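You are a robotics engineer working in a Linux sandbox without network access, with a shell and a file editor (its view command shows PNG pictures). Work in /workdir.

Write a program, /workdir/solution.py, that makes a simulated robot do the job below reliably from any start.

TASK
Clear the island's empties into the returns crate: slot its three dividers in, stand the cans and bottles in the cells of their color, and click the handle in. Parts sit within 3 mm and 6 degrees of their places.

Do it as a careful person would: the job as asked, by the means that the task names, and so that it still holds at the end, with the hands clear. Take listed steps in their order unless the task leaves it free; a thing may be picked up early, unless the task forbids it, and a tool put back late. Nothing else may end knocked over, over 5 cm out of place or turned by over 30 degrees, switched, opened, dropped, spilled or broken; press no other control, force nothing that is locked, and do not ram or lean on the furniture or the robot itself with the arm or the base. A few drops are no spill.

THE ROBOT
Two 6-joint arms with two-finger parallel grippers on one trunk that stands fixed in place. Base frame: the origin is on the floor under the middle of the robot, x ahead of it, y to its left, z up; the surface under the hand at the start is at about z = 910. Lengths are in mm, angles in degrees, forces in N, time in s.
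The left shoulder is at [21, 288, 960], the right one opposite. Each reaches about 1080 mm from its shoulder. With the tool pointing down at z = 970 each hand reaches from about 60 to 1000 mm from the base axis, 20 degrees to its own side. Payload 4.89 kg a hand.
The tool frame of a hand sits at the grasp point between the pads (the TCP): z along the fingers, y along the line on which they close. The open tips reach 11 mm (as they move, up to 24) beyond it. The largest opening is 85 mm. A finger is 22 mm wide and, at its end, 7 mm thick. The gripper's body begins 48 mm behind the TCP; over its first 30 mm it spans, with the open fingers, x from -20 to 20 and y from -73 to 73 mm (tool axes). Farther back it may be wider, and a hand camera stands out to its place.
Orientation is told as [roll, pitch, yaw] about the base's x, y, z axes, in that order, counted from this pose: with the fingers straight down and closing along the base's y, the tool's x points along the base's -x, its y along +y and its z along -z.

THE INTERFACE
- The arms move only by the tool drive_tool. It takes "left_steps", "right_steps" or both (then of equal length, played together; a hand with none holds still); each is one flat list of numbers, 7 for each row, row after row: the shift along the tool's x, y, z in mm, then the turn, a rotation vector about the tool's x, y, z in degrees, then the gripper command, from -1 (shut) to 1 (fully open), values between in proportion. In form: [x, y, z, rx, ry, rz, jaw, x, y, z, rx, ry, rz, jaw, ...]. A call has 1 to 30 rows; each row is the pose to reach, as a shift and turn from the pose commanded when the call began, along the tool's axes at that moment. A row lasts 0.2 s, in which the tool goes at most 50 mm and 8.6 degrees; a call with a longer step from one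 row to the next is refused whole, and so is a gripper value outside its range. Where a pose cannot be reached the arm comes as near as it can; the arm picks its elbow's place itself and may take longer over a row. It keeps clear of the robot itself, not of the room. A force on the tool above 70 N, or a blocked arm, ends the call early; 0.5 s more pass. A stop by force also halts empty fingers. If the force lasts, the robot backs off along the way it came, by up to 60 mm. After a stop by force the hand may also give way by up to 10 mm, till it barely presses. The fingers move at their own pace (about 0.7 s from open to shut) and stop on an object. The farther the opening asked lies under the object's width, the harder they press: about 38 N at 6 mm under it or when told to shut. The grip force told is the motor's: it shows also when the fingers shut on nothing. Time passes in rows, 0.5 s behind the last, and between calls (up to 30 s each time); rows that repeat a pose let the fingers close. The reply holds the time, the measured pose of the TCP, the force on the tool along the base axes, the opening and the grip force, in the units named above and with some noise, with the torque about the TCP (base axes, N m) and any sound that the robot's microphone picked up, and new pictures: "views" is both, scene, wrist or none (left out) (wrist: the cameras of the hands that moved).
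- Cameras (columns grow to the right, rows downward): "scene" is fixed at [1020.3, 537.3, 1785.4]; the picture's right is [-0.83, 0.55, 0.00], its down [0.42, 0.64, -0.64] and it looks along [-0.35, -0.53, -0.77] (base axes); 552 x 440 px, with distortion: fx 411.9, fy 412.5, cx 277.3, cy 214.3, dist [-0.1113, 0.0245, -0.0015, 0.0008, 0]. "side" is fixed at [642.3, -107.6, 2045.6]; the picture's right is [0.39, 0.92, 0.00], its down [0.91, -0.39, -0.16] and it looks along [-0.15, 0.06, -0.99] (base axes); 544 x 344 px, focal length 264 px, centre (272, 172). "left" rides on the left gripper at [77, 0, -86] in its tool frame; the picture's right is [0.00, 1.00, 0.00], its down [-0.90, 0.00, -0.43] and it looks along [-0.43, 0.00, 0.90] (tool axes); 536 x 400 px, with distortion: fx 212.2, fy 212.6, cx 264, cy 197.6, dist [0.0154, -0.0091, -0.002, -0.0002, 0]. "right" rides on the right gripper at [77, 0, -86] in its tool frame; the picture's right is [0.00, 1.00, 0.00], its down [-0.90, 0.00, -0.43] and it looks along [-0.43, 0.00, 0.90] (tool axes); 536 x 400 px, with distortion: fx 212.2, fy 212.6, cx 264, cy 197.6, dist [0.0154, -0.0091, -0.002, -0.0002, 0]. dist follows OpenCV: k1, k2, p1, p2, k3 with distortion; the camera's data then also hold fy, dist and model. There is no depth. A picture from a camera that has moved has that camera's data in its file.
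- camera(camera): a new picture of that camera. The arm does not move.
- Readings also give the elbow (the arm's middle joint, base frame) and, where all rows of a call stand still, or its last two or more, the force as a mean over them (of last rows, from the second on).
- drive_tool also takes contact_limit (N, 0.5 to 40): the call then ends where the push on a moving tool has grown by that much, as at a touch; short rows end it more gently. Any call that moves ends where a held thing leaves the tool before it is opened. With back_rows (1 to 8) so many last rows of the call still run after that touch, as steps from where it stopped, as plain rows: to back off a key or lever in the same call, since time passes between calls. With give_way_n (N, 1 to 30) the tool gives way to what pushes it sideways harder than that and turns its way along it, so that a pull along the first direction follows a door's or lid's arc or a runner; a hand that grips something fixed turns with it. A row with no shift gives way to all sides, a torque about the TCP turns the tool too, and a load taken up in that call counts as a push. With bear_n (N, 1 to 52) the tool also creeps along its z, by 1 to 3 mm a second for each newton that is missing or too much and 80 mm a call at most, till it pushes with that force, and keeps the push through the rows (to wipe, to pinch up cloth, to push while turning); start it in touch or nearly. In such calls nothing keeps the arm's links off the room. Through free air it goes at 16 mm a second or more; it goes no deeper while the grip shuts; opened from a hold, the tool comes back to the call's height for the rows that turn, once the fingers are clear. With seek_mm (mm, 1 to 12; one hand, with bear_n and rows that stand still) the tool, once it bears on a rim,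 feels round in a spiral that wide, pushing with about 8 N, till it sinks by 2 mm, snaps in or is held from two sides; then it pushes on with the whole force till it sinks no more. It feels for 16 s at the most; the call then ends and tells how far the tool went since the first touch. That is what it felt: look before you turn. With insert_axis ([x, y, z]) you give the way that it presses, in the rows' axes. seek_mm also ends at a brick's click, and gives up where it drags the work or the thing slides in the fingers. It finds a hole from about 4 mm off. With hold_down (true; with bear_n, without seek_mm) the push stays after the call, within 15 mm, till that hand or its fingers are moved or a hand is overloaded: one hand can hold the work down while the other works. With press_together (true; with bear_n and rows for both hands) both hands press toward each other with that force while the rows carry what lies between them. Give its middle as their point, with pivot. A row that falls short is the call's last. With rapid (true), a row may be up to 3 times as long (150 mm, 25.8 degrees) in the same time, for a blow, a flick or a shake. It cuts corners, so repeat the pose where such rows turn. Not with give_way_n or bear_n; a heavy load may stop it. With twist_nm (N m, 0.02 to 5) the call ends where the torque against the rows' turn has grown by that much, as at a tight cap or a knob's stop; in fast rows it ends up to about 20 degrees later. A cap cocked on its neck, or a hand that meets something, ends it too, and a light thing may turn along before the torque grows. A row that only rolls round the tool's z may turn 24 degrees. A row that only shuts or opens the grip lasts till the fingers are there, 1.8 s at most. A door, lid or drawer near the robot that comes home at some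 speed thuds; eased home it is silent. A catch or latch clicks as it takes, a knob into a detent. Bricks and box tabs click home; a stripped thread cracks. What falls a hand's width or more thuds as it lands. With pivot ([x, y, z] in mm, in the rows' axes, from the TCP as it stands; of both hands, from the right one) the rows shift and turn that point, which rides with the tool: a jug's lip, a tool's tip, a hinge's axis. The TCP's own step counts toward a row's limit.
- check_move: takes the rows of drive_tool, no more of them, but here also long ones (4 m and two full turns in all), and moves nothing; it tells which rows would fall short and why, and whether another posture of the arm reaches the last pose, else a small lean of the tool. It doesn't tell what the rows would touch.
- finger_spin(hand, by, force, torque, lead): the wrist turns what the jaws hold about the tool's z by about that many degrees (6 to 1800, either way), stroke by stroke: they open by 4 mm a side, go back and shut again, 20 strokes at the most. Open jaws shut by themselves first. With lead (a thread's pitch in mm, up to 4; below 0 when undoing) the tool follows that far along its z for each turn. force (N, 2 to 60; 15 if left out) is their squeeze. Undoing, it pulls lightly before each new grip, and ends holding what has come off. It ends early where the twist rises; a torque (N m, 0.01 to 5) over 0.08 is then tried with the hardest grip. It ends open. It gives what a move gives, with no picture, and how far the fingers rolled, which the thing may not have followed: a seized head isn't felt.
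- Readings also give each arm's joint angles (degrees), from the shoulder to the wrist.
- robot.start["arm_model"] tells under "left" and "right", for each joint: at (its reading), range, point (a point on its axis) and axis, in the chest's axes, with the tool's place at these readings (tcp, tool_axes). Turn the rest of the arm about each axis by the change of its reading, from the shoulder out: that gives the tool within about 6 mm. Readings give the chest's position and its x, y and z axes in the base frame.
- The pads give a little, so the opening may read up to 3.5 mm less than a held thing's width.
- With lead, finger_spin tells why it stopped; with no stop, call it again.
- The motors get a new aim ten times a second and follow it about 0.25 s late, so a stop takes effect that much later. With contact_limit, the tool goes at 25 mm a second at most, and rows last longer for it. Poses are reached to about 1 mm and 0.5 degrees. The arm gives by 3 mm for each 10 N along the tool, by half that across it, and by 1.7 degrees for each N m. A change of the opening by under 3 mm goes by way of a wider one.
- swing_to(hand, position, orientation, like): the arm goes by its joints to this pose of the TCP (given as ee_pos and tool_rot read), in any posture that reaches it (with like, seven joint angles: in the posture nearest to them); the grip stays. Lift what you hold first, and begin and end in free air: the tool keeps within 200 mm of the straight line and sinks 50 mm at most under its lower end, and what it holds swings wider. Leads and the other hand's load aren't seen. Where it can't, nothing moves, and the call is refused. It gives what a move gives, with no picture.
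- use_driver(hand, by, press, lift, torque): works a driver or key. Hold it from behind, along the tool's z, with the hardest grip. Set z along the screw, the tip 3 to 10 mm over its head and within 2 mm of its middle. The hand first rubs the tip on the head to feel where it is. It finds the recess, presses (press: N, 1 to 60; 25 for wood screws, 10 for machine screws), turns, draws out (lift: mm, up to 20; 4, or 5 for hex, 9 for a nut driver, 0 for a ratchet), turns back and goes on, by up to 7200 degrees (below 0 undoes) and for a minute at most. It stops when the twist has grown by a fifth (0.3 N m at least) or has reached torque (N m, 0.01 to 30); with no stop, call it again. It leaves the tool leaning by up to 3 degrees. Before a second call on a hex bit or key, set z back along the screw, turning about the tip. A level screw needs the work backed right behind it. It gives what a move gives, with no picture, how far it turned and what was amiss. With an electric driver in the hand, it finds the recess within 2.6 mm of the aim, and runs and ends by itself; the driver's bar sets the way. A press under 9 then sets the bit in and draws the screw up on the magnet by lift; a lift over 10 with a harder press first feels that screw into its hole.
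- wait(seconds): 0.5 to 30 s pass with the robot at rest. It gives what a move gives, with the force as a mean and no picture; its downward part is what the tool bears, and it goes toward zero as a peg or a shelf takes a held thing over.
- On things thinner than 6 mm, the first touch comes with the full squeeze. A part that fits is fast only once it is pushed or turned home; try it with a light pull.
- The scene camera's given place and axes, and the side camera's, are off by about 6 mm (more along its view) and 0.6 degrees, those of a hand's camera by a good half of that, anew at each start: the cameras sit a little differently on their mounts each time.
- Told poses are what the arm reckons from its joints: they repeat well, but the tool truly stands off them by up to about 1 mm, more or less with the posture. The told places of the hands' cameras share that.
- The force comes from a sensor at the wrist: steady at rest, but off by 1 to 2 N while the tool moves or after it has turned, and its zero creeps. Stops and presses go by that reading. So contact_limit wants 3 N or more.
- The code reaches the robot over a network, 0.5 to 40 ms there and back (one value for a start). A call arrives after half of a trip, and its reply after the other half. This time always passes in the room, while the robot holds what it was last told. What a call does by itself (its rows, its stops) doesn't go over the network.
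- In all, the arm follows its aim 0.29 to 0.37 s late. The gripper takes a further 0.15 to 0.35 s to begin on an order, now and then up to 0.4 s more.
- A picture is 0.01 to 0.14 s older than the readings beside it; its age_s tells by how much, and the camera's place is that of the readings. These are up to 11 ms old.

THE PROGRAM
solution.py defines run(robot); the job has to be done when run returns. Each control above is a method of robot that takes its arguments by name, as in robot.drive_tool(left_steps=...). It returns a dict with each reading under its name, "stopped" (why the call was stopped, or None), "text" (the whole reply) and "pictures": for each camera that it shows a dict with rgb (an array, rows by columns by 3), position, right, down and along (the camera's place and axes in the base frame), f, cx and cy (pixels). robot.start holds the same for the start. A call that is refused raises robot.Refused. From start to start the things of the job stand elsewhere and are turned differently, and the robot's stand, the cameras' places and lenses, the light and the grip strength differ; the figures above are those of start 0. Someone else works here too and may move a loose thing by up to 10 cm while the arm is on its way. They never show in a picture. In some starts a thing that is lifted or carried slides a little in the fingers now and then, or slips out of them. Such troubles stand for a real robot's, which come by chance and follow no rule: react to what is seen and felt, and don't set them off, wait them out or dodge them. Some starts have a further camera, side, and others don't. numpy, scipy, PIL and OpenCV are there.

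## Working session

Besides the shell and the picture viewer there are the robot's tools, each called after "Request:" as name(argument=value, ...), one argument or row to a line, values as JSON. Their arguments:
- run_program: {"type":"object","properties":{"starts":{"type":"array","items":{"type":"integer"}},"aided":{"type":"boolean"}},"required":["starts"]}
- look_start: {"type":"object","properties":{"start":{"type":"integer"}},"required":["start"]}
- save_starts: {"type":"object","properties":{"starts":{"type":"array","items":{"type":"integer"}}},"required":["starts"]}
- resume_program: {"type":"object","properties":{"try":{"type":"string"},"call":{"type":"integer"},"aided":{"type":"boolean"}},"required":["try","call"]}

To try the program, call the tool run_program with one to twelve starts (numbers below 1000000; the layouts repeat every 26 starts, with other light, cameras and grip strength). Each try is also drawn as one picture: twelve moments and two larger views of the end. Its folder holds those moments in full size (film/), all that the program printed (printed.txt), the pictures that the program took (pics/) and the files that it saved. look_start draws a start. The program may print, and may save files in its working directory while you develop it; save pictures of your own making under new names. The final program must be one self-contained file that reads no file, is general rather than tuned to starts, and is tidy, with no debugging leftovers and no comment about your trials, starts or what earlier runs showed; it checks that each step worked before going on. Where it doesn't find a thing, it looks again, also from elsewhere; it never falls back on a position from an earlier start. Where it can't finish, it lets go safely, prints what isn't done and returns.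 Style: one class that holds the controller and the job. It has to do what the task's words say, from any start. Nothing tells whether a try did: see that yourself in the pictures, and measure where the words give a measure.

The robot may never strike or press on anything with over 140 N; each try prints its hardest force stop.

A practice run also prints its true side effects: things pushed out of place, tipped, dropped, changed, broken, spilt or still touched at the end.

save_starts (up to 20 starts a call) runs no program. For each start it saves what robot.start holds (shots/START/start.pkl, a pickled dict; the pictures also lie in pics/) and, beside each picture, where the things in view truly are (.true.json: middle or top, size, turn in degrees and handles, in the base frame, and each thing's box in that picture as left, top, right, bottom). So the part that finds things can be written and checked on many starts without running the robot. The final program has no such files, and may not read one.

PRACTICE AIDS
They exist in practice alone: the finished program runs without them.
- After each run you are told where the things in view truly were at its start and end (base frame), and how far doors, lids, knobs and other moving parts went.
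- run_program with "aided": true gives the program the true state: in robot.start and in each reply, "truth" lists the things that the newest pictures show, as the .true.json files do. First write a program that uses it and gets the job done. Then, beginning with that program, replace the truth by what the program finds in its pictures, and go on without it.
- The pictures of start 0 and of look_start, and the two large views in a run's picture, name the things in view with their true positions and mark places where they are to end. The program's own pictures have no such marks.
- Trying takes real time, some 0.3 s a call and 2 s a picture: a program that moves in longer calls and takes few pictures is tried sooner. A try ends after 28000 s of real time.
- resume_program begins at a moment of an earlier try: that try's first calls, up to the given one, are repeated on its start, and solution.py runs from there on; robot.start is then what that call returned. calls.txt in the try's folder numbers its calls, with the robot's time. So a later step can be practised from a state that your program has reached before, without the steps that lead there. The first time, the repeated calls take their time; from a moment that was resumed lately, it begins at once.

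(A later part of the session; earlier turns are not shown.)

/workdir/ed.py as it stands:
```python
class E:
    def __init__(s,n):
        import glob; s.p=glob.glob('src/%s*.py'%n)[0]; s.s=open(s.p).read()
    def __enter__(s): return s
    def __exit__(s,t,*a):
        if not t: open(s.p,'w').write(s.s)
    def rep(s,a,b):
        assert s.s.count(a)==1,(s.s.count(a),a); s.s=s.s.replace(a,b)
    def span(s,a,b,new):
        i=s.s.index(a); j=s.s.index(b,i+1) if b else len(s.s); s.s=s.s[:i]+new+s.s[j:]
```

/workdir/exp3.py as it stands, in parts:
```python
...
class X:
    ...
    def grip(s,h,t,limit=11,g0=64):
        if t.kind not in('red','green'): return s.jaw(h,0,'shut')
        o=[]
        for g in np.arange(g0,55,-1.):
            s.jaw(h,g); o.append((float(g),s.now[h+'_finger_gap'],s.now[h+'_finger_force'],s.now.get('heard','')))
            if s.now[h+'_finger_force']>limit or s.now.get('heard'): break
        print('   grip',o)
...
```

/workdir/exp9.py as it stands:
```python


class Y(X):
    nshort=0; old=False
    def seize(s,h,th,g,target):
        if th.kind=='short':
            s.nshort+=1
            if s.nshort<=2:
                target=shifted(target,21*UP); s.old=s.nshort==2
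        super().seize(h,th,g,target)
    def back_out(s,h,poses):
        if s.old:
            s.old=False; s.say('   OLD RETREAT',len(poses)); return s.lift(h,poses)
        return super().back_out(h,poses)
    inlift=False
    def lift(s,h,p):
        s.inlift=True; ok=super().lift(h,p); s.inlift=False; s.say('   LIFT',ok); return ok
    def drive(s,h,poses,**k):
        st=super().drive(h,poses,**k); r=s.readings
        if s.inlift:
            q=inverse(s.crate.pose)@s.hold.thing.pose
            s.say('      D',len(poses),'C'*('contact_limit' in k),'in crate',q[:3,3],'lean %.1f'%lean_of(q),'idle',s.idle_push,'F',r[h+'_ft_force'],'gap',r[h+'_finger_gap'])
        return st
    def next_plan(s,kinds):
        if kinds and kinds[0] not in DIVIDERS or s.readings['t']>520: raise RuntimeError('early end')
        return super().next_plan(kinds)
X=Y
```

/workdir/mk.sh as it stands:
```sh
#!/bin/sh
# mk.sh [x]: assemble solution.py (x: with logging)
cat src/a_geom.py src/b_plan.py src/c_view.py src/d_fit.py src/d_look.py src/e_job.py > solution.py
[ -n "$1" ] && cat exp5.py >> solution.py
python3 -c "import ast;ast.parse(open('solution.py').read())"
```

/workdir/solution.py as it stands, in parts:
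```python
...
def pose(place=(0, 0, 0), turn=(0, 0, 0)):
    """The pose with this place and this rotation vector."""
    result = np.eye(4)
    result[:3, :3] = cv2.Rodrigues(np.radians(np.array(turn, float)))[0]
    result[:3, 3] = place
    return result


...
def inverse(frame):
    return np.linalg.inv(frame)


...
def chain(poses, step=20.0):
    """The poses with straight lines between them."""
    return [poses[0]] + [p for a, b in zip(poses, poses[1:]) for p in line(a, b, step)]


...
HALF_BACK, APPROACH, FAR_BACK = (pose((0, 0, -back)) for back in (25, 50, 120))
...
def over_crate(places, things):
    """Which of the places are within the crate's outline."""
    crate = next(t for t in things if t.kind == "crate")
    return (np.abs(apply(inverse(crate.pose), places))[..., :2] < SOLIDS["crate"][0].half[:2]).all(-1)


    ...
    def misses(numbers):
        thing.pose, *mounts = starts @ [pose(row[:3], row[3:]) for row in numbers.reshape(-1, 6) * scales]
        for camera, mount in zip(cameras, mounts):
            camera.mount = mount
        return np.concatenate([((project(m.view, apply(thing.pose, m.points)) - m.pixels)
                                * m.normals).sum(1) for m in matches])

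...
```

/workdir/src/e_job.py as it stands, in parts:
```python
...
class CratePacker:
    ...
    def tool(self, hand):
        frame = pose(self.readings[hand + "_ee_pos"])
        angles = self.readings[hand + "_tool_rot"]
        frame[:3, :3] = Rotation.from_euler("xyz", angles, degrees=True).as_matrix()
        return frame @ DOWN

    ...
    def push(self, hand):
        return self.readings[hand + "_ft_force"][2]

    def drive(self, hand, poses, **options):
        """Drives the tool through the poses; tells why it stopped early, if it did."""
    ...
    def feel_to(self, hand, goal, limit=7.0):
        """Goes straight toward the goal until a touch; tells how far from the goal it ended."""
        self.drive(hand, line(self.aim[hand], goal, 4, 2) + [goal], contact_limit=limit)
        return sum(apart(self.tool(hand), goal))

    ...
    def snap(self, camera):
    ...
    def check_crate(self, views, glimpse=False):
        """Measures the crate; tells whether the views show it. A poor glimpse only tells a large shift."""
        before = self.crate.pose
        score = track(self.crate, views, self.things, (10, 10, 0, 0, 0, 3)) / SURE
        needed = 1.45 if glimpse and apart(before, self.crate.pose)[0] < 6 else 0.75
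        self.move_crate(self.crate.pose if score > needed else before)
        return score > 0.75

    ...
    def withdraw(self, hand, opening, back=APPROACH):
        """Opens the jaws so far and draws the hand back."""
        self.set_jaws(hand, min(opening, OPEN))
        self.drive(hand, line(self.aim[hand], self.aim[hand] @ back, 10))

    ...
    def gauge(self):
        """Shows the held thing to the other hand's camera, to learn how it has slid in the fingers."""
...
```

```bash
cd /workdir && grep -n "misses" clean_v1.py clean_v2.py clean_v3.py src_bak*/e_job.py src_bak*/b_plan.py | grep -v "misses(numbers" | cut -c1-170; grep -n -A10 "def seize" src/e_job.py; grep -n "lift\b" src/*.py | cut -c1-150
```

```text
clean_v2.py:147:                  seat=None, fallen=False, seatings=0, misses=())
clean_v2.py:600:    costs += [40 * sum(sum(apart(way[2], miss)) < 25 for miss in thing.misses) for way in ways]
clean_v2.py:1468:        self.misses = []                 # the tool's poses at grips that came to nothing
clean_v2.py:1678:            thing.misses = self.misses
clean_v3.py:147:                  seat=None, fallen=False, seatings=0, misses=())
clean_v3.py:600:    costs += [40 * sum(sum(apart(way[2], miss)) < 25 for miss in thing.misses) for way in ways]
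clean_v3.py:1475:        self.misses = []                 # the tool's poses at grips that came to nothing
clean_v3.py:1685:            thing.misses = self.misses
src_bak5/e_job.py:27:        self.misses = []                 # the tool's poses at grips that came to nothing
src_bak5/e_job.py:235:            thing.misses = self.misses
src_bak6/e_job.py:27:        self.misses = []                 # the tool's poses at grips that came to nothing
src_bak6/e_job.py:237:            thing.misses = self.misses
src_bak5/b_plan.py:168:    costs += [40 * sum(sum(apart(way[2], miss)) < 25 for miss in thing.misses) for way in ways]
src_bak6/b_plan.py:168:    costs += [40 * sum(sum(apart(way[2], miss)) < 25 for miss in thing.misses) for way in ways]
305:    def seize(self, hand, thing, grip, target):
306-        """Feels the hand from just behind the target to it, and grips the thing there."""
307-        self.settle(hand, target @ APPROACH)
308-        if self.feel_to(hand, target) > 4 or not self.close_on(hand, thing.kind, grip.width):
309-            self.withdraw(hand, grip.opening, inverse(self.aim[hand]) @ target @ APPROACH)
310-            raise RuntimeError(f"the fingers missed the {NAMES[thing.kind]}")
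311-        self.hold = Record(hand=hand, thing=thing, grip=grip, pose=inverse(grip.pose),
312-                           home=self.aim[hand] @ inverse(grip.pose))
313-        thing.views = []
314-
315-    def take(self, plan):
src/b_plan.py:164:    lift = LIFT * UP * (0 if thing.kind == "crate" else 1 + over_crate(thing.pose[:3, 3], things))
src/b_plan.py:165:    ways = [[tool @ APPROACH, tool @ HALF_BACK, tool, shifted(tool, lift)]
src/b_plan.py:169:    return cheapest(Record(cost=c, turn=t, tools=w, lift=lift) for c, t, w in zip(costs, turns, ways))
src/e_job.py:332:    def lift(self, hand, poses):
src/e_job.py:401:        return self.lift(hand, [shifted(tool, (poses[-1] - tool)[2, 3] * UP)
src/e_job.py:488:        elif not self.lift(hand, [shifted(self.aim[hand], plan.pick.lift)]):
```

```bash
cd /workdir && cat > p2.py <<'EOF'
import sys; sys.path.insert(0,'.')
from ed import E
with E('e') as e:
    e.rep('''            self.withdraw(hand, grip.opening, inverse(self.aim[hand]) @ target @ APPROACH)
''','''            self.misses.append(target)
            self.withdraw(hand, grip.opening, inverse(self.aim[hand]) @ target @ APPROACH)
''')
    e.span('''    def lift(self, hand, poses):''','''    def gauge(self):''','''    def bears_crate(self, hand):
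        """Whether the crate has come up with the held thing: the hand feels it, and it's out of place."""
        return (over_crate(self.hold.thing.pose[:3, 3], self.things)
                and self.push(hand) < self.idle_push - 2
                and not self.check_crate([self.snap(hand)], glimpse=True))

    def lift(self, hand, poses):
        """Lifts the held thing, and lowers and rocks it where it jams; tells whether it came free."""
        start = self.aim[hand]
        for rock in (5, -5, 0):
            self.drive(hand, chain([start, *poses], 8) + poses[-1:] * 2)
            if not self.bears_crate(hand):
                return True
            self.feel_to(hand, start @ pose(turn=(0, rock, 0)), 18)
        return False

''')
EOF
python3 p2.py && sed -n 326,356p src/e_job.py && ./mk.sh && python3 lint.py; ./mk.sh x && cat exp9.py >> solution.py && python3 -c "import ast;ast.parse(open('solution.py').read())"
```

```text
    def still_holds(self):
        return self.holds(self.hold.hand, self.hold.thing.kind, self.hold.grip.width)

    def check_hold(self):
        if not self.still_holds():
            raise RuntimeError(f"the {NAMES[self.hold.thing.kind]} has slipped out")

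    def bears_crate(self, hand):
        """Whether the crate has come up with the held thing: the hand feels it, and it's out of place."""
        return (over_crate(self.hold.thing.pose[:3, 3], self.things)
                and self.push(hand) < self.idle_push - 2
                and not self.check_crate([self.snap(hand)], glimpse=True))

    def lift(self, hand, poses):
        """Lifts the held thing, and lowers and rocks it where it jams; tells whether it came free."""
        start = self.aim[hand]
        for rock in (5, -5, 0):
            self.drive(hand, chain([start, *poses], 8) + poses[-1:] * 2)
            if not self.bears_crate(hand):
                return True
            self.feel_to(hand, start @ pose(turn=(0, rock, 0)), 18)
        return False

    def gauge(self):
        """Shows the held thing to the other hand's camera, to learn how it has slid in the fingers."""
        hand, thing, views = self.hold.hand, self.hold.thing, []
        self.check_hold()
        shown, lookouts = showing(hand, self.hold.pose)
        self.go_to_first([(hand, shown, None)])
        self.set_jaws(OTHER[hand], OPEN)
        for goal in lookouts:
unused __init__
unused local likely_poses score
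unused local likely_poses score
```

Request:
run_program(
  starts=[338,5,12,19],
  aided=true,
)

```text
start 338: the program ran to its end; ended at 387 s after 144 calls; force stops 0; side effects: none; picture: runs/028_start338/film.png
truly, at the start (base frame, mm): returns crate middle [690.0, 106.0, 1018.0], turned 102.0 degrees; long divider middle [653.0, -218.0, 949.0], turned 90.0 degrees; short divider middle [723.0, -218.0, 949.0], turned 90.0 degrees; short divider middle [688.0, -218.0, 949.0], turned 90.0 degrees; soda can middle [980.0, -23.0, 971.0], turned 147.0 degrees; soda can middle [795.0, 376.0, 971.0], turned -28.0 degrees; soda can middle [541.0, -110.0, 971.0], turned -143.0 degrees; soda can middle [663.0, 414.0, 971.0], turned 107.0 degrees; empty water bottle middle [332.0, -117.0, 1010.0], turned -21.0 degrees; empty water bottle middle [553.0, -231.0, 1010.0], turned -110.0 degrees; handle bar middle [755.0, -218.0, 927.0], turned 90.0 degrees; bottle cap middle [553.0, -231.0, 1108.0], turned -110.0 degrees; bottle cap middle [332.0, -117.0, 1108.0], turned -21.0 degrees; slotted block middle [699.0, -218.0, 922.0], turned 90.0 degrees; apple middle [511.0, 92.0, 944.0], turned 120.0 degrees; chip bag middle [505.0, 275.0, 945.0]
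truly, at the end (base frame, mm): returns crate middle [686.0, 112.0, 1018.0], turned 102.0 degrees; long divider middle [686.0, 112.0, 950.0], turned -78.0 degrees; short divider middle [694.0, 74.0, 950.0], turned 12.0 degrees; short divider middle [678.0, 151.0, 950.0], turned -168.0 degrees; soda can middle [980.0, -23.0, 971.0], turned 147.0 degrees; soda can middle [795.0, 376.0, 971.0], turned -28.0 degrees; soda can middle [541.0, -110.0, 971.0], turned -143.0 degrees; soda can middle [663.0, 414.0, 971.0], turned 107.0 degrees; empty water bottle middle [332.0, -117.0, 1010.0], turned -21.0 degrees; empty water bottle middle [553.0, -231.0, 1010.0], turned -110.0 degrees; handle bar middle [755.0, -218.0, 927.0], turned 90.0 degrees; bottle cap middle [332.0, -117.0, 1108.0], turned -21.0 degrees; bottle cap middle [553.0, -231.0, 1108.0], turned -110.0 degrees

start 5: the program ran to its end; ended at 519 s after 177 calls; force stops 0; side effects: none; picture: runs/028_start5/film.png
truly, at the start (base frame, mm): returns crate middle [680.0, 106.0, 1018.0], turned 96.0 degrees; long divider middle [672.0, -226.0, 949.0], turned 104.0 degrees; short divider middle [740.0, -210.0, 949.0], turned 104.0 degrees; short divider middle [706.0, -218.0, 949.0], turned 104.0 degrees; soda can middle [850.0, 200.0, 971.0], turned -99.0 degrees; soda can middle [747.0, 319.0, 971.0], turned -74.0 degrees; soda can middle [544.0, -137.0, 971.0], turned -34.0 degrees; soda can middle [635.0, 353.0, 971.0], turned 55.0 degrees; empty water bottle middle [434.0, -121.0, 1010.0], turned 68.0 degrees; empty water bottle middle [470.0, -2.0, 1010.0], turned -115.0 degrees; handle bar middle [897.0, -103.0, 919.0], turned -79.0 degrees; bottle cap middle [434.0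, -121.0, 1108.0], turned 68.0 degrees; bottle cap middle [470.0, -2.0, 1108.0], turned -115.0 degrees; apple middle [511.0, 141.0, 944.0], turned 120.0 degrees; chip bag middle [505.0, 325.0, 945.0]; slotted block middle [718.0, -215.0, 922.0], turned 104.0 degrees
truly, at the end (base frame, mm): returns crate middle [677.0, 107.0, 1018.0], turned 96.0 degrees; long divider middle [677.0, 106.0, 950.0], turned -84.0 degrees; short divider middle [682.0, 67.0, 950.0], turned -174.0 degrees; short divider middle [673.0, 146.0, 950.0], turned -174.0 degrees; soda can middle [850.0, 200.0, 971.0], turned -99.0 degrees; soda can middle [747.0, 319.0, 971.0], turned -74.0 degrees; soda can middle [544.0, -137.0, 971.0], turned -34.0 degrees; soda can middle [635.0, 353.0, 971.0], turned 55.0 degrees; empty water bottle middle [434.0, -121.0, 1010.0], turned 68.0 degrees; empty water bottle middle [470.0, -2.0, 1010.0], turned -115.0 degrees; handle bar middle [897.0, -103.0, 919.0], turned -79.0 degrees; bottle cap middle [434.0, -121.0, 1108.0], turned 68.0 degrees; bottle cap middle [470.0, -2.0, 1108.0], turned -115.0 degrees

start 12: the program ran to its end; ended at 423 s after 150 calls; force stops 0; side effects: none; picture: runs/028_start12/film.png
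truly, at the start (base frame, mm): returns crate middle [676.0, 163.0, 1018.0], turned 87.0 degrees; long divider middle [740.0, -137.0, 949.0], turned 70.0 degrees; short divider middle [806.0, -160.0, 949.0], turned 70.0 degrees; short divider middle [773.0, -148.0, 949.0], turned 70.0 degrees; soda can middle [907.0, 217.0, 971.0], turned -23.0 degrees; soda can middle [901.0, 68.0, 971.0], turned -161.0 degrees; soda can middle [497.0, -14.0, 971.0], turned 0.0 degrees; soda can middle [784.0, 421.0, 971.0], turned 116.0 degrees; empty water bottle middle [405.0, 4.0, 1010.0], turned 170.0 degrees; empty water bottle middle [537.0, -129.0, 1010.0], turned -29.0 degrees; handle bar middle [836.0, -171.0, 927.0], turned 70.0 degrees; bottle cap middle [537.0, -129.0, 1108.0], turned -29.0 degrees; bottle cap middle [405.0, 4.0, 1108.0], turned 170.0 degrees; chip bag middle [505.0, 325.0, 945.0]; apple middle [511.0, 141.0, 944.0], turned 120.0 degrees; slotted block middle [784.0, -152.0, 922.0], turned 70.0 degrees
truly, at the end (base frame, mm): returns crate middle [677.0, 168.0, 1018.0], turned 88.0 degrees; long divider middle [677.0, 168.0, 950.0], turned -92.0 degrees; short divider middle [678.0, 207.0, 950.0], turned -2.0 degrees; short divider middle [675.0, 128.0, 950.0], turned -2.0 degrees; soda can middle [907.0, 217.0, 971.0], turned -23.0 degrees; soda can middle [901.0, 68.0, 971.0], turned -161.0 degrees; soda can middle [497.0, -14.0, 971.0], turned 0.0 degrees; soda can middle [784.0, 421.0, 971.0], turned 116.0 degrees; empty water bottle middle [405.0, 4.0, 1010.0], turned 170.0 degrees; empty water bottle middle [537.0, -129.0, 1010.0], turned -29.0 degrees; handle bar middle [836.0, -171.0, 927.0], turned 70.0 degrees; bottle cap middle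 [537.0, -129.0, 1108.0], turned -29.0 degrees; bottle cap middle [405.0, 4.0, 1108.0], turned 170.0 degrees

start 19: the program ran to its end; ended at 662 s after 202 calls; force stops 0; side effects: none; picture: runs/028_start19/film.png
truly, at the start (base frame, mm): returns crate middle [1061.0, 258.0, 1018.0], turned 137.0 degrees; long divider middle [782.0, -89.0, 949.0], turned 73.0 degrees; short divider middle [849.0, -110.0, 949.0], turned 73.0 degrees; short divider middle [816.0, -100.0, 949.0], turned 73.0 degrees; soda can middle [759.0, 404.0, 971.0], turned 83.0 degrees; soda can middle [733.0, 283.0, 971.0], turned -73.0 degrees; soda can middle [592.0, 79.0, 971.0], turned 58.0 degrees; soda can middle [851.0, 513.0, 971.0], turned 128.0 degrees; empty water bottle middle [742.0, 88.0, 1010.0], turned 149.0 degrees; empty water bottle middle [399.0, 127.0, 1010.0], turned -8.0 degrees; handle bar middle [880.0, -119.0, 927.0], turned 73.0 degrees; bottle cap middle [399.0, 127.0, 1108.0], turned -8.0 degrees; apple middle [611.0, 242.0, 944.0], turned 120.0 degrees; chip bag middle [605.0, 425.0, 945.0]; bottle cap middle [742.0, 88.0, 1108.0], turned 149.0 degrees
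truly, at the end (base frame, mm): returns crate middle [850.0, 222.0, 1018.0], turned 118.0 degrees; long divider middle [851.0, 221.0, 950.0], turned 118.0 degrees; short divider middle [849.0, -112.0, 949.0], turned 72.0 degrees; short divider middle [816.0, -100.0, 949.0], turned 73.0 degrees; soda can middle [759.0, 404.0, 971.0], turned 83.0 degrees; soda can middle [631.0, -91.0, 971.0], turned -102.0 degrees; soda can middle [592.0, 79.0, 971.0], turned 58.0 degrees; soda can middle [851.0, 513.0, 971.0], turned 128.0 degrees; empty water bottle middle [447.0, 181.0, 1010.0], turned 57.0 degrees; empty water bottle middle [419.0, 29.0, 1010.0], turned -8.0 degrees; handle bar middle [880.0, -119.0, 927.0], turned 73.0 degrees; bottle cap middle [447.0, 181.0, 1108.0], turned 57.0 degrees; bottle cap middle [419.0, 29.0, 1108.0], turned -8.0 degrees
truly, parts that move: cutlery drawer slides from 0 (shut) to 400 (open) mm: 0 at the start, 0 to 0 on the way, 0 at the end
```

```bash
cd /workdir && ./mk.sh; for s in 338 5 12 19; do echo == $s; grep -av '^$' runs/028_start$s/printed.txt | sed -n '/TAKE short/,$p' | grep -av 'near True\|inspect True\|LIFT True' | cut -c1-150 | head -48; done
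```

```text
== 338
t192 TAKE short right tilt 0 x -42 cant 0 cost 16 seat 0 cpu 51
t207    grip 4.8 36.0 True
t209       D 8  in crate [-328.6   37.9   93.9] lean 0.3 idle -0.2 F [-0.3, -0.2, -0.1] gap 4.8
t217    crate True 0.67 #22 moved 0.2 crate off [-0.7  0.5  0. ] -0.3 tilt 0/0 short off [ -1.   -0.5 -20.9] -0.3 tilt 10/10 !!!!
t224    r hover EVENT touch None   err [-5.5 -1.5  9.2] at [ 648.3   62.1 1020.7] F [-0.8, -0.1, -0.2] gap 4.8 36.0
t228    r hover EVENT touch None   err [-4.9 -0.8  9. ] at [ 648.9   62.8 1020.5] F [-0.7, -0.2, -0.2] gap 4.8 36.5
t231    r hover EVENT touch None   err [-3.7 -0.1  7.3] at [ 650.1   63.5 1018.8] F [-0.1, 0.7, -3.6] gap 4.8 36.8
t234       D 11  in crate [-39.7   1.7 129.9] lean 10.8 idle -0.1 F [-0.1, 0.3, 0.1] gap 4.8
t244    GAUGE [  0.5   0.2 -17.5] [ 0.  -4.1 -0. ] short off [ 0.3 -0.7  0.4] 0.3 tilt 20/21 #24
t252    crate True 0.72 #25 moved 0.8 crate off [-1.2  0.2  0. ] 0.1 tilt 0/0 short off [ 0.2 -0.7 -0.1] -0.1 tilt 11/11
t275    crate True 0.70 #26 moved 1.6 crate off [-0.7  0.5  0. ] -0.5 tilt 0/0 
t275    DONE 0 mis 0.0 short off [0.5 1.  0. ] -0.5 tilt 0/0
t282 TAKE short right tilt -10 x 31 cant 0 cost 13 seat 1 cpu 57
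t295    grip 4.8 35.7 True
t297       D 8  in crate [-321.6   66.2   94.2] lean 0.1 idle 0.0 F [-0.2, 0.0, -0.6] gap 4.8
t305    crate True 0.73 #29 moved 0.4 crate off [-0.4  0.4  0. ] -0.5 tilt 0/0 short off [ -0.5  -0.2 -20.6] 0.4 tilt 10/10 !!!!
t314    r hover EVENT touch None   err [-0.9 -0.3 21.2] at [646.9 142.2 996.6] F [0.5, -0.6, 1.0] gap 4.8 36.3
t318    r hover EVENT touch None   err [-0.6 -0.7 21.1] at [647.2 141.8 996.5] F [0.2, 0.0, 0.9] gap 4.8 36.0
t321    r hover EVENT touch None   err [-0.8 -0.3 21.1] at [647.  142.2 996.5] F [0.3, 0.8, 1.2] gap 4.8 35.9
t321    OLD RETREAT 4
t324       D 13  in crate [ 40.2   1.2 126.7] lean 9.8 idle -0.6 F [-0.5, -0.1, -5.0] gap 5.1
t325       D 1  in crate [ 40.2   1.2 126.6] lean 9.8 idle -0.6 F [-0.6, 0.0, -5.0] gap 5.1
t325    crate False 0.07 #30 moved 0.0 crate off [-4.3 -3.9  0. ] 1.5 tilt 7/0 !!!! short off [ -0.7  -1.6 -21.1] 0.2 tilt 9/10 !!!!
t329    r hover EVENT touch None   err [-0.5  0.7 17.5] at [ 646.5  142.9 1014. ] F [0.5, 0.0, -3.5] gap 4.8 36.2
t329       D 17 C in crate [40.   0.5 82.3] lean 6.4 idle -0.6 F [0.5, 0.0, -3.5] gap 4.8
t333       D 13  in crate [ 38.6   1.6 128.3] lean 9.2 idle -0.6 F [0.1, -0.3, -0.5] gap 4.8
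t348    GAUGE [ -0.9   0.3 -21.6] [-0.  -0.7 -0.1] short off [ 0.9 -0.9  0.1] 0.0 tilt 23/23 #32
t360    crate True 0.75 #33 moved 2.5 crate off [-1.3  0.2  0. ] -0.2 tilt 0/0 short off [ 1.3 -0.1 -2.9] -0.1 tilt 7/9
t371    r hover EVENT touch None   err [-1.1  0.3  5. ] at [ 646.9  144.8 1001.6] F [0.3, 0.3, 0.7] gap 5.1 36.2
t380    crate True 0.56 #34 moved 4.3 crate off [-1.5  0.2  0. ] 0.0 tilt 0/0 
t380    DONE 1 mis 0.0 short off [-0.1  1.2  0. ] 0.0 tilt 0/0
Stopped: early end.
Not done: green can, red can, bottle, handle.
FINAL 10 lon0.0 sho0.7 sho0.3 can248.3 can265.6 can183.6 can300.5 bot422.7 bot419.8 han386.5
END t 386.7 cpu 61 
== 5
t193 TAKE short right tilt 0 x -42 cant 0 cost 17 seat 1 cpu 49
t208    grip 4.8 28.4 True
t211       D 8  in crate [-326.7    6.9   94.1] lean 0.4 idle -5.0 F [0.0, 0.2, -0.1] gap 4.8
t217    crate True 0.65 #22 moved 0.4 crate off [0.2 1.3 0. ] 0.3 tilt 0/0 short off [ -1.6  -0.5 -25. ] 0.5 tilt 5/10 !!!!
t224    r hover EVENT touch None   err [-6.4 -0.   7.2] at [ 626.2  142.8 1018.7] F [0.1, 0.1, -0.4] gap 4.8 28.5
t228    r hover EVENT touch None   err [-4.2 -0.7  6.3] at [ 628.4  142.1 1017.8] F [-0.3, 0.3, -0.4] gap 4.8 28.5
t231    r hover EVENT touch None   err [-2.3 -0.6  6.4] at [ 630.3  142.2 1017.9] F [-0.1, 0.3, -0.2] gap 4.8 28.1
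t232    r hover EVENT touch None   err [-3.9 -0.6 41.2] at [ 629.7  142.3 1016.7] F [0.2, 0.3, -0.6] gap 4.8 28.2
t236    r hover EVENT touch None   err [-2.7 -1.  40.6] at [ 630.9  141.9 1016.1] F [-0.1, -0.2, -0.2] gap 4.8 28.1
t239    r hover EVENT touch None   err [-2.6 -0.2 38.7] at [ 631.   142.7 1014.2] F [-0.6, -0.2, -0.5] gap 4.8 28.8
t242       D 14  in crate [ 39.5   1.6 127.6] lean 9.7 idle 1.9 F [-0.6, 0.5, -0.8] gap 4.8
t243       D 1  in crate [ 39.5   1.6 127.7] lean 9.7 idle 1.9 F [-0.6, 0.6, -0.8] gap 4.8
t243    crate True 0.65 #23 moved 0.9 crate off [0.7 0.9 0. ] 0.3 tilt 0/0 short off [ 5.2  0.3 -6.7] 0.1 tilt 25/10 !!!!
t254    GAUGE [ 4.3  0.  -6.2] [ -0.  -15.8  -0. ] short off [ 1.4  0.  -0.7] 0.1 tilt 25/25 #25
t268    crate True 0.66 #26 moved 0.4 crate off [0.6 0.4 0. ] 0.2 tilt 0/0 short off [ 0.9 -0.1 -1. ] 0.1 tilt 10/10
t289    crate True 0.55 #27 moved 2.0 crate off [0.2 0.6 0. ] 0.5 tilt 0/0 
t289    DONE 1 mis 0.0 short off [0.1 0.1 0. ] -0.5 tilt 0/0
t295 TAKE short right tilt 0 x -42 cant 0 cost 13 seat 0 cpu 55
t307    grip 5.2 28.1 True
t309       D 8  in crate [-322.   -26.1   94.1] lean 0.4 idle 0.3 F [-0.2, 0.2, -0.3] gap 5.2
t312    r hover EVENT stopped in row 8 (right hand): the held thing left the tool; the commanded pose is now the None   err [ -16.9 -181.3   51. ] at 
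Looking again: the right hand didn't arrive: stopped in row 8 (right hand): the held thing left the tool; the commanded pose is now the measured one.
t313 AGAIN ()
t340    crate True 0.59 #36 moved 0.5 crate off [0.2 0.1 0. ] 0.5 tilt 0/0 
t340 stock isl(219,-448) cra(679,107) blo(717,-215) lon(679,107) sho(674,147) red(851,200) red(747,319) gre(543,-137) gre(634,353) bot(470,-1) bot(434
t391 HUNT short 3 ('short off [ 0.5 -0.3 -0.4] -0.2 tilt 111/111', array([ 780.6, -154.3,  923.1]), ['0.74 #38', '0.75 #39', '0.68 #40'])
t391 stock isl(219,-448) cra(679,107) blo(717,-215) lon(679,107) sho(674,147) red(851,200) red(747,319) gre(543,-137) gre(634,353) bot(470,-1) bot(434
t391 TAKE short right tilt -30 x 51 cant 8 cost 39 seat 0 cpu 110
t435    grip 62.0 30.6 True
t437       D 8  in crate [-272.4  -71.5   46.7] lean 103.2 idle 5.5 F [-0.1, 0.1, -1.2] gap 62.0
t448    GAUGE [-2.   0.1 -0. ] [-6.1  0.   0.4] short off [ 0.8  1.3 -0.5] 0.3 tilt 76/75 #43
t472    grip 5.2 28.3 True
t492    crate True 0.71 #44 moved 0.5 crate off [0.6 0.5 0. ] 0.5 tilt 0/0 short off [ 0.8 -0.5 -3.9] 0.3 tilt 7/10 !!!!
t515    crate True 0.57 #45 moved 2.6 crate off [0.4 0.  0. ] -0.1 tilt 0/0 
t515    DONE 0 mis 0.0 short off [-0.7  0.4  0. ] -0.1 tilt 0/0
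Stopped: early end.
Not done: green can, red can, bottle, handle.
FINAL 10 lon1.0 sho0.9 sho0.5 can160.6 can210.0 can191.2 can250.6 bot359.5 bot242.5 han362.4
END t 519.3 cpu 115 
== 12
t214 TAKE short right tilt -10 x 43 cant 0 cost 19 seat 1 cpu 61
t231    grip 4.8 37.8 True
t233       D 8  in crate [-321.9 -142.9   94. ] lean 0.3 idle -0.3 F [0.2, 0.2, -0.3] gap 4.8
t249    crate True 0.75 #23 moved 0.8 crate off [-0.4  1.   0. ] -0.3 tilt 0/0 short off [  0.1  -0.6 -21.2] -0.2 tilt 10/10 !!!!
t258    r hover EVENT touch None   err [-0.5 -0.8 20.6] at [634.  208.1 996. ] F [0.4, 0.7, 1.2] gap 4.8 38.4
t262    r hover EVENT touch None   err [-0.6 -0.8 20.4] at [633.9 208.1 995.8] F [0.3, 1.0, 2.3] gap 4.8 37.7
t265    r hover EVENT touch None   err [-0.8 -0.8 20.3] at [633.7 208.1 995.7] F [0.1, 0.3, 1.2] gap 4.8 38.3
t269       D 16  in crate [ 39.7   0.8 127.4] lean 9.8 idle 7.3 F [0.0, 0.6, -0.8] gap 4.8
t270       D 1  in crate [ 39.8   0.8 127.3] lean 9.8 idle 7.3 F [-0.8, 0.2, -0.3] gap 4.8
t270    crate True 0.74 #24 moved 1.5 crate off [-1.   0.6  0. ] 0.2 tilt 0/0 short off [  0.5  -0.  -20.5] 0.0 tilt 10/10 !!!!
t287    GAUGE [  0.2   0.  -20.9] [-0.3 -0.4  0.2] short off [-0.3 -0.5 -0.2] -0.3 tilt 22/22 #26
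t302    crate True 0.74 #27 moved 0.2 crate off [-0.8  0.5  0. ] 0.3 tilt 0/0 short off [-0.  -0.3  0.3] -0.1 tilt 10/10
t320    crate True 0.70 #28 moved 0.8 crate off [-0.8  0.6  0. ] -0.1 tilt 0/0 
t320    DONE 1 mis 0.0 short off [1.  0.3 0. ] -0.1 tilt 0/0
t320 TAKE short right tilt 0 x -42 cant 0 cost 13 seat 0 cpu 67
t338    grip 4.8 38.5 True
t340       D 8  in crate [-312.5 -108.2   93.8] lean 0.1 idle -1.9 F [0.0, -0.3, -0.5] gap 4.8
t350    crate True 0.71 #30 moved 0.7 crate off [-1.3  1.2  0. ] -0.0 tilt 0/0 short off [ -0.9   0.2 -20.6] -0.3 tilt 10/10 !!!!
t359    r hover EVENT touch None   err [-0.7  0.1 21.1] at [630.2 130.3 996.6] F [0.8, -0.2, 0.9] gap 4.8 38.6
t363    r hover EVENT touch None   err [ 0.1 -0.1 20.6] at [631.  130.1 996.1] F [0.5, 0.2, 1.4] gap 4.8 38.3
t366    r hover EVENT touch None   err [-0.5  0.6 20.7] at [630.4 130.8 996.2] F [0.9, 0.3, 1.6] gap 4.8 38.2
t366    OLD RETREAT 4
t369       D 13  in crate [-39.5   1.3 127.8] lean 10.0 idle -2.7 F [0.4, -0.1, -4.9] gap 5.1
t370       D 1  in crate [-39.5   1.3 127.6] lean 10.0 idle -2.7 F [0.5, -0.4, -4.9] gap 5.1
t370    crate False 0.10 #31 moved 0.0 crate off [ 4.8 -1.6  0. ] -1.0 tilt 7/0 !!!! short off [ -1.3  -1.6 -21.7] -0.3 tilt 9/10 !!!!
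t374       D 16 C in crate [-39.6   4.1  60.9] lean 3.8 idle -2.7 F [-2.5, -1.4, 4.3] gap 5.1
t378       D 13  in crate [-39.2   1.3 127.6] lean 10.1 idle -2.7 F [0.0, 0.0, -0.2] gap 4.8
t388    GAUGE [  0.1  -0.1 -19.8] [-0.  -1.5 -0. ] short off [-0.2 -0.4  0.5] 0.4 tilt 20/20 #33
t396    crate True 0.73 #34 moved 2.7 crate off [-0.4  1.9  0. ] -0.1 tilt 0/0 short off [ 0.3 -0.2  0.5] -0.2 tilt 10/10
t418    crate True 0.60 #35 moved 1.3 crate off [-0.2  0.6  0. ] 0.1 tilt 0/0 
t418    DONE 0 mis 0.0 short off [1.1 0.7 0. ] 0.1 tilt 0/0
Stopped: early end.
Not done: green can, red can, bottle, handle.
FINAL 10 lon0.0 sho0.7 sho0.7 can197.3 can188.8 can173.0 can263.5 bot339.6 bot391.5 han419.4
END t 423.4 cpu 71 
== 19
t500 TAKE short right tilt 30 x -46 cant 0 cost 36 seat 1 cpu 168
t514    grip 5.3 23.4 True
t517       D 8  in crate [-293.9  152.3   91.6] lean 0.6 idle -2.1 F [0.0, 0.5, -0.2] gap 4.8
t522    crate True 0.63 #39 moved 1.2 crate off [ 0.3  0.4 -0.3] 0.9 tilt 0/0 short off [ -0.1   0.2 -20.3] -0.3 tilt 10/10 !!!!
t529    r hover EVENT touch None   err [-4.8 -2.5  7.4] at [ 784.7  231.6 1017.8] F [-0.4, -0.1, -0.1] gap 5.3 23.4
t533    r hover EVENT touch None   err [-2.8 -1.1  6.9] at [ 786.7  233.  1017.3] F [0.3, 0.4, 0.3] gap 4.8 23.2
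t534    r hover EVENT touch None   err [-3.9 -1.4 42.7] at [ 786.6  233.  1017.1] F [-0.1, 0.3, 1.9] gap 4.8 23.3
t538    r hover EVENT touch None   err [-4.2 -1.1 42.4] at [ 786.3  233.3 1016.8] F [0.3, -0.7, 2.2] gap 5.3 22.9
t541    r hover EVENT touch None   err [-4.4 -0.8 42.1] at [ 786.1  233.6 1016.5] F [-0.5, -0.5, 0.5] gap 4.8 23.2
t544       D 13  in crate [ 39.2   0.6 127.5] lean 9.8 idle 0.6 F [-0.6, -0.6, -0.7] gap 4.8
t557    GAUGE [  3.7   0.  -11.5] [ -0.  -11.9  -0. ] short off [0.2 0.5 0.3] 0.5 tilt 27/27 #41
Looking again: no hand has a free way.
t572 AGAIN ()
t599    crate True 0.68 #43 moved 1.5 crate off [ 0.2  0.3 -0.3] 0.7 tilt 0/0 
t599 stock isl(319,-349) cra(850,221) blo(823,-102) lon(850,222) sho(816,-100) red(629,-90) red(758,405) gre(591,79) bot(446,181) bot(418,29) han(879,
t648 HUNT short 3 ('short off [-8.  11.2  3.9] -0.7 tilt 0/22 !!!!', array([ 835.3, -116.1,  949.5]), ['0.57 #50', '0.59 #51', '0.43 #52'])
t648 stock isl(319,-349) cra(850,221) blo(823,-102) lon(850,222) sho(816,-100) red(629,-90) red(758,405) gre(591,79) bot(446,181) bot(418,29) han(879,
Stopped: early end.
Not done: short divider, green can, red can, bottle, handle.
FINAL 10 lon1.4 sho299.6 sho291.7 can206.8 can314.9 can255.7 can275.0 bot344.4 bot435.0 han391.0
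END t 661.6 cpu 203 
```

```bash
cd /workdir && cat > p3.py <<'EOF'
import sys; sys.path.insert(0,'.')
from ed import E
with E('e') as e:
    e.rep('''        self.idle_push = 0.0             # the upward force on the tool when it last rested in free air
''','')
    e.rep('''        self.idle_push = self.push(hand)
''','')
    e.rep('''        return (over_crate(self.hold.thing.pose[:3, 3], self.things)
                and self.push(hand) < self.idle_push - 2
''','''        return (over_crate(self.hold.thing.pose[:3, 3], self.things) and self.push(hand) < -2.5
''')
    e.rep('''    def push(self, hand):
''','''    def push(self, hand):
        """The upward force on the tool."""
''')
EOF
python3 p3.py; ./mk.sh; python3 lint.py; sed -n '/^def upright_poses/,$p' src/d_look.py; cat dv.py | head -60
```

```text
unused __init__
unused local likely_poses score
unused local likely_poses score
def upright_poses(kind, found, things, count):
    """Where such a thing may stand: by the colours of a scan, and in the slotted block."""
    rests = [block.pose @ pose(place) @ pose((x, 0, 0)) for block in things if block.kind == "block"
             for held, place in RESTS if held == kind for x in (0, -30, 30)]
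    return rests + (likely_poses(kind, found, count) if kind in PATTERNS else [])


def find_clutter(views, things):
    """Whatever stands on the island besides the things.

    Hardly a view shows the island's top through it, and on its surface the views agree in colour.
    """
    def measure(view):
        tones = tones_of(view).clip(-2.5, 0.2)
        return np.float32(np.dstack([tones, norm(tones) ** 2, stuffs(view)[..., STUFFS.index("top")]]))

    levels = np.arange(15, 316, 15)
    found = scan(views, things, levels, measure)
    found.shares *= found.count / np.maximum(found.count - 0.2, 0.1)
    *tones, square, top = found.shares
    filled = ndimage.uniform_filter(np.float32((top < 0.2) & (found.count > 1.5)), (1, 5, 5)) > 0.5
    hull = levels[filled[1:].sum(0)] * filled[1:].any(0)
    discord = (square - sum(map(np.square, tones))) * found.count / np.maximum(found.count - 1.2, 0.5)
    discord = np.moveaxis(ndimage.uniform_filter(discord, (1, 7, 7)), 0, -1) + 9 * (levels > hull[..., None])
    surface = (levels * (discord < 1.3 * discord.min(-1, keepdims=True) + 0.05)).max(-1)
    heights = (hull > 0) * (np.maximum(surface, hull / 2) + 12)
    for level in range(5, 70, 15):
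        heights[clearances(GRID + level * UP, 0.0, [t for t in things if t.kind in SKIN]) < 12] = 0
    heights = heights[::2, ::2]
    if sum(t.kind in ROUND for t in things) == 2 * len(ROUND):  # narrow peaks are gleams or shadows
        disc = cv2.getStructuringElement(cv2.MORPH_ELLIPSE, (5, 5))
        heights = np.minimum(heights, 1.25 * ndimage.grey_opening(heights, footprint=disc))
    return make_thing("clutter", pose(GRID[0, 0]), [relief(heights)])


def best_views(thing, views):
    """The few views that show the most of the thing."""
    def size(view):
        seen = sample(view.free, project(view, apply(thing.pose, SKIN[thing.kind]))).mean()
        return seen ** 2 * view.focal[0] / max(apart(view.told, thing.pose)[0], 400)

    return sorted(views, key=size, reverse=True)[:4]


def confirm(kind, frames, views, things, count):
    """Of things of this kind near these poses, the best few whose edges really show."""
    tried = [make_thing(kind, frame, RACK if kind == "block" else None) for frame in frames]
    scores = [search(thing, best_views(thing, views), things, PLAY[kind]) for thing in tried]
    found = []
    for k in np.argsort(scores)[::-1]:
        others = [t for t in things + found if t.kind in SKIN and t.kind != "block"]
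        if scores[k] > SURE and clearances(tried[k].pose[None, :3, 3], 0.0, others)[0] > 5:
            found.append(make_thing(kind, tried[k].pose))
    return found[:count]


def unexplained(view, things):
    """The view with the edges of these things blanked out."""
    free = view.free.copy()
    for thing in (t for t in things if t.kind in SKIN):
        for pixel in project(view, apply(thing.pose, contour(thing, view, [])[:, 0])):
            cv2.circle(free, pixel.round().astype(int), 1, 0, 2)
    return Record(**{**vars(view), "free": free})


def filling(kind, frames, shares):
    """For each pose of such a thing, how fully it lies within stuff of its colour."""
    points = SOLIDS[kind][0].half * list(product((-0.8, -0.4, 0.15, 0.4, 0.8), [0], (-0.6, 0, 0.6)))
    places = points @ frames[:, :3, :3].transpose(0, 2, 1) + frames[:, None, :3, 3] - GRID[0, 0]
    x, y, z = places.T
    return ndimage.map_coordinates(shares, (z / 10, x / CELL, y / CELL), order=1).clip(0, 0.7).mean(0) / 0.7


def tossed(kind, shares, random, count):
    """Random poses of a fallen thing where there is stuff of its colour, many of them level."""
    odds = shares.max(0).ravel().astype(float).clip(0, 0.7) ** 4 + 1e-9
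    frames = np.tile(np.eye(4), (count, 1, 1))
    angles = random.normal(0, (22, 10, 0), (count, 3)) * random.uniform(-1, 1.4, (count, 1)).clip(0)
    angles[:, 0] += random.choice((0, 90) if kind in SLIM else (90,), count)
    angles[:, 2] = random.uniform(0, 360, count)
    frames[:, :3, :3] = Rotation.from_euler("xyz", angles, degrees=True).as_matrix()
    frames[:, :3, 3] = random.choice(GRID.reshape(-1, 3), count, p=odds / odds.sum())
    frames[:, 2, 3] += np.abs(frames[:, 2, :3]) @ SOLIDS[kind][0].half
    frames[:, 2, 3] += random.normal(0, 25, count).clip(0)
    return frames[np.argsort(filling(kind, frames, shares))[-count // 8:]]


def possible(kind, frames, things):
    """Those of the poses in which such a thing doesn't cut through one of the things."""
    core = np.maximum(SOLIDS[kind][0].half - 4, 0) * (1, 0, 1)
    for ends in combinations(np.unique(core * CORNERS, axis=0), 2):
        frames = frames[~hidden(*((frames @ [*end, 1])[:, :3] for end in ends), things, -1.5)]
    return frames


def distinct(frames):
    """The poses, but only the first of those that are much alike."""
    marks = np.c_[frames[:, :2, 3] // 16, np.abs(frames[:, 0, 0]) // 0.25]
    return frames[np.sort(np.unique(marks, axis=0, return_index=True)[1])]


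def levelled(kind, frame):
    """The nearest pose in which such a thing lies level, on the island's top if that is close."""
    roll, _, yaw = Rotation.from_matrix(frame[:3, :3]).as_euler("xyz", degrees=True)
    level = yawed(yaw, frame[:3, 3]) @ pose(turn=(roll - wrap(roll, 90), 0, 0))
    drop = level[2, 3] - TABLE - np.abs(level[2, :3]) @ SKIN[kind].max(0)
    return shifted(level, -drop * UP * (drop < 7))


def fit_loosely(kind, frame, views, things):
    """A thing of this kind, fitted freely from this pose; it costs least if it fits well and level."""
    thing = make_thing(kind, frame)
    thing.views, thing.fallen = best_views(thing, views), True
    agreement = refine(thing, thing.views, things, FALLEN_PLAY, reaches=(5, 4, 3, 2, 1.5))
    score = (edge_scores(thing, thing.views, things, thing.pose[None])[0] + agreement) / 2
    thing.cost = 0.04 * ramp(apart(thing.pose, levelled(kind, thing.pose))[1], 2, 8) - score
    return thing


def notch_score(kind, views, things, frame):
    """How well the notches of a divider in this pose show; they tell which edge is its upper one."""
    return edge_scores(make_thing("notches", frame, NOTCHES[kind]), views, things, frame[None])[0]


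def fit_fallen(guess, views, things):
    """The best fit to a thing that may lie anyhow, from many starts round a guess; None if it is poor."""
    random, kind = np.random.default_rng(0), guess.kind
    spread = (3, 3, 12, 3, 3, 0) if kind in ROUND else (20, 5, 5, 50 if kind == "handle" else 20, 1, 1)
    best, bare = guess, [unexplained(view, things) for view in views]
    for scale, shown in ((1, bare), (1, bare), (0.3, views)):
        frames = [best.pose @ pose(nudge[:3], nudge[3:]) @ flip
                  for nudge, flip in zip(scale * random.normal(0, spread, (24, 6)), cycle((np.eye(4), OVER)))]
        frames += [best.pose] + [levelled(kind, frame) for frame in frames]
        best = best_of(fit_loosely(kind, frame, shown, things) for frame in frames)
    if kind in DIVIDERS:
        best.pose = max(best.pose, best.pose @ OVER, key=partial(notch_score, kind, views, things))
    elif kind == "handle":
        best.pose = min(best.pose, best.pose @ OVER, key=lean_of)
        search(best, views, things, (60, 0, 0, 0, 0, 0))
    sunk = apply(best.pose, SKIN[kind])[:, 2].min() < TABLE - 9
    return None if sunk or edge_scores(best, bare, things, best.pose[None])[0] < 1.3 * SURE else best


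def breadth(kind, frames, view):
    """How much a view can tell about such a thing in these poses: little if it shows it edge on."""
    sights = unit(frames[:, :3, 3] - eye_of(view)[:3, 3])
    return ramp(np.abs((sights * frames[:, :3, 1]).sum(1)), 0, 0.5) if kind in DIVIDERS else 1.0


def ranked(kind, views, shares, things, frames, blur):
    """The possible ones of these poses, by how well they agree with edges and colours."""
    frames, scores = possible(kind, frames, things), []
    for part in (frames[k:k + 3000] for k in range(0, len(frames), 3000)):
        edges = edge_scores(make_thing(kind, part[0]), views, [], part, blur, partial(breadth, kind, part))
        scores.extend(edges * filling(kind, part, shares) ** 2)
    return frames[np.argsort(scores)[::-1]]


def evolve(frames, rank):
    """A few good poses, bred from the first of these."""
    random = np.random.default_rng(0)
    for count, spread, blur in ((300, 4, 3), (150, 3, 3), (80, 3, 2), (40, 2, 2), (20, 2, 1), (10, 1, 1)):
        best = distinct(frames)[:count]
        nudges = random.normal(0, spread * np.array([1.5, 1, 1, 1.5, 0.7, 0.7]), (6000 // count - 1, 6))
        frames = rank(np.concatenate([best] + [best @ pose(nudge[:3], nudge[3:]) for nudge in nudges]), blur)
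    return distinct(frames)[:4]


def fallen_guesses(kind, views, crate, things):
    """Things of this kind, lying anyhow, where the views hint at one; the likeliest first.

    Lookalikes mustn't crowd it out, so the guesses come from the crate and from places well apart.
    """
    stuff = {"long": "wood", "short": "wood", "handle": "brown", "bottle": "clear"}.get(kind, kind)
    standing = [t for t in things if t.kind in ("island", *ROUND)]
    shares = scan(views, standing, np.arange(0, 121, 10)).shares[STUFFS.index(stuff)]
    bare = [unexplained(view, things) for view in views]
    rank = partial(ranked, kind, bare, shares, things)
    pool = rank(np.concatenate([tossed(kind, shares, np.random.default_rng(k), 100000) for k in range(10)]), 4)
    searched = over_crate(pool[:, :3, 3], things)
    groups = [evolve(pool[searched], rank)]
    for _ in range(3):
        groups.append(evolve(pool[~searched], rank))
        searched |= (cdist(pool[:, :2, 3], groups[-1][:1, :2, 3]) < 75).any(1)
    groups.append([goal.pose for goal in open_goals(kind, crate.pose, things)])
    groups.append(upright_poses(kind, scan(views, things), things, 3))
    guesses = [best_of(fit_loosely(kind, frame, bare, things) for frame in group) for group in groups]
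    return [guess for guess in cheapest(guesses) if guess.cost < -0.6 * SURE]


def fit_mount(views, crate, things):
    """Fits a hand camera's mount, and the crate, to its views; tells whether the best ones all agree."""
    camera, fits = views[0].camera, []
    for x, y in product((0, -6, 6), repeat=2):
        camera.mount, fit = pose((x, y, 0)), make_thing("crate", crate.pose)
        search(fit, best_views(fit, views), without(things, crate), PLAY["crate"])
        refine(fit, views, without(things, crate), PLAY["crate"], [camera], (8, 6, 4, 3, 2, 1.5))
        scores = [edge_scores(fit, [view], without(things, crate), fit.pose[None])[0]
                  for view in best_views(fit, views)]
        fits.append(Record(cost=-min(scores), pose=fit.pose, mount=camera.mount))
    best = best_of(fits)
    crate.pose, camera.mount = best.pose, best.mount
    return best.cost < -1.3 * SURE


def align(view, crate, things):
    """Corrects the place of a fixed camera by where it shows the crate."""
    shown = make_thing("crate", crate.pose)
    if search(shown, [view], without(things, crate), (24, 24, 0, 0, 0, 2)) > SURE:
        view.camera.mount = inverse(view.told) @ crate.pose @ inverse(shown.pose) @ eye_of(view)
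# dev: load recorded pictures as views
import types,glob,pickle,sys,os,time
import numpy as np,cv2
from mont import mont
np.set_printoptions(suppress=True,precision=2,linewidth=220)
S=types.ModuleType('S'); exec(compile(''.join(open(f).read() for f in sorted(glob.glob('src/[a-e]*.py'))),'all.py','exec'),S.__dict__)
open('all.py','w').write(''.join(open(f).read() for f in sorted(glob.glob('src/[a-e]*.py'))))
RUNS=[d for d in sorted(glob.glob('runs/00[89]_*')) if os.path.getsize(d+'/pics.pkl')>12e6]
KIND={'returns crate':'crate','long divider':'long','short divider':'short','handle bar':'handle','empty water bottle':'bottle','soda can':'can','slotted block':'block'}
def toolof(P,h):
    T=S.pose(P[h+'_ee_pos']); T[:3,:3]=S.Rotation.from_euler('xyz',P[h+'_tool_rot'],degrees=True).as_matrix(); return T@S.DOWN
def gaps(p): return {h:min(85,max(0,p['now'][h+'_finger_gap'])) for h in S.HANDS}
def load(d,keep=lambda p:True):
    P=pickle.load(open(d+'/pics.pkl','rb')); C={}; V=[]
    for i,p in enumerate(P):
        if not(keep(p) or p['tag']=='survey'): continue
        c=C.setdefault(p['cam'],S.Record(name=p['cam'],mount=np.eye(4),white=None))
        v=S.make_view(c,p,{h:toolof(p['now'],h) for h in S.HANDS},gaps(p)); v.p=p; v.tag=p['tag']; v.i=i; V.append(v)
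    for c in C.values(): c.white=S.island_colour([v for v in V if v.camera is c and v.tag=='survey'])
    return V
def truth0(V):
    "things at the start"
    T=max((v.p['truth'] for v in V[:12]),key=len); W=[]; n=0
    for t in T:
        k=KIND.get(t['name']); c=np.array(t['centre'])
        if k=='can': k='red' if n<2 else 'green'; n+=1
        if k=='crate': c[2]=910
        if k and k!='block': W.append(S.make_thing(k,S.yawed(t['yaw'],c)))
        if k=='long': W.append(S.make_thing('block',W[-1].pose@S.pose((0,-46,-39))))
        if t['name']=='apple': W.append(S.make_thing('apple',S.pose(c),[S.drum(39,-34,34)]))
        if t['name']=='chip bag': W.append(S.make_thing('bag',S.yawed(-14,c),[S.box((0,0,0),(85,110,40))]))
    return W
def show(v,g=.7): return (255*(v.rgb/255)**g).astype('u1')
def calib(V,W):
    c=W[0]; p00=c.pose; U=[v for v in V if v.tag=='cal']; t=[t for t in U[0].p['truth'] if t['name']=='returns crate'][0]
    p0=S.yawed(t['yaw'],(*t['centre'][:2],910)); same=S.apart(p0,p00)[0]<2
    for h in S.HANDS:
        c.pose=p0; U=[v for v in V[4:] if v.camera.name==h and (v.tag=='cal' or same and v.tag=='survey')]
        S.refine(c,U,W,(10,10,0,0,0,4),[U[0].camera],(8,6,4,3,2,1.5)); U[0].camera.off=c.pose[:3,3]-p0[:3,3]
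    c.pose=p0
def world(v,W):
    "the job's world at this picture, and the current thing"
    R=[S.make_thing(k,p) if k in S.SOLIDS else None for k,p,s in v.p['world']]
    for t,(k,p,s) in zip(R,v.p['world']):
        if t: t.seat=s
    return [t for t in R if t and t.kind!='island']+[t for t in W if t.kind in('apple','bag')],R[v.p['cur']]
def vec(T): return np.r_[T[:3,3],S.turn_of(T)]
def over(v,things,W=(),z=3,crop=None,size=None,g=.7):
    im=cv2.resize(show(v,g),None,fx=z,fy=z,interpolation=cv2.INTER_CUBIC); P=[]
    for t in things:
        p=S.project(v,S.apply(t.pose,S.contour(t,v,W)[:,0])); P.append(p)
        for u in ((p+.5)*z-.5).round().astype(int): cv2.circle(im,tuple(map(int,u)),1 if z>1 else 0,(0,255,255),-1)
    if size:
        p=np.concatenate(P); p=p[(S.sample(v.free,p)==1)] if crop is None else S.project(v,np.array([crop],float)); c=((p.min(0)+p.max(0))/2 if len(p) else np.array([268,200]))*z
        im=cv2.getRectSubPix(im,size,(int(c[0])+.5,int(c[1])+.5))
    return im
def load2(d):
    P=pickle.load(open(d+'/pics.pkl','rb')); C={}; V=[]
    for i,p in enumerate(P):
        c=C.setdefault(p['cam'],S.Record(name=p['cam'],mount=np.eye(4),white=None)); c.mount=p['mount']
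```

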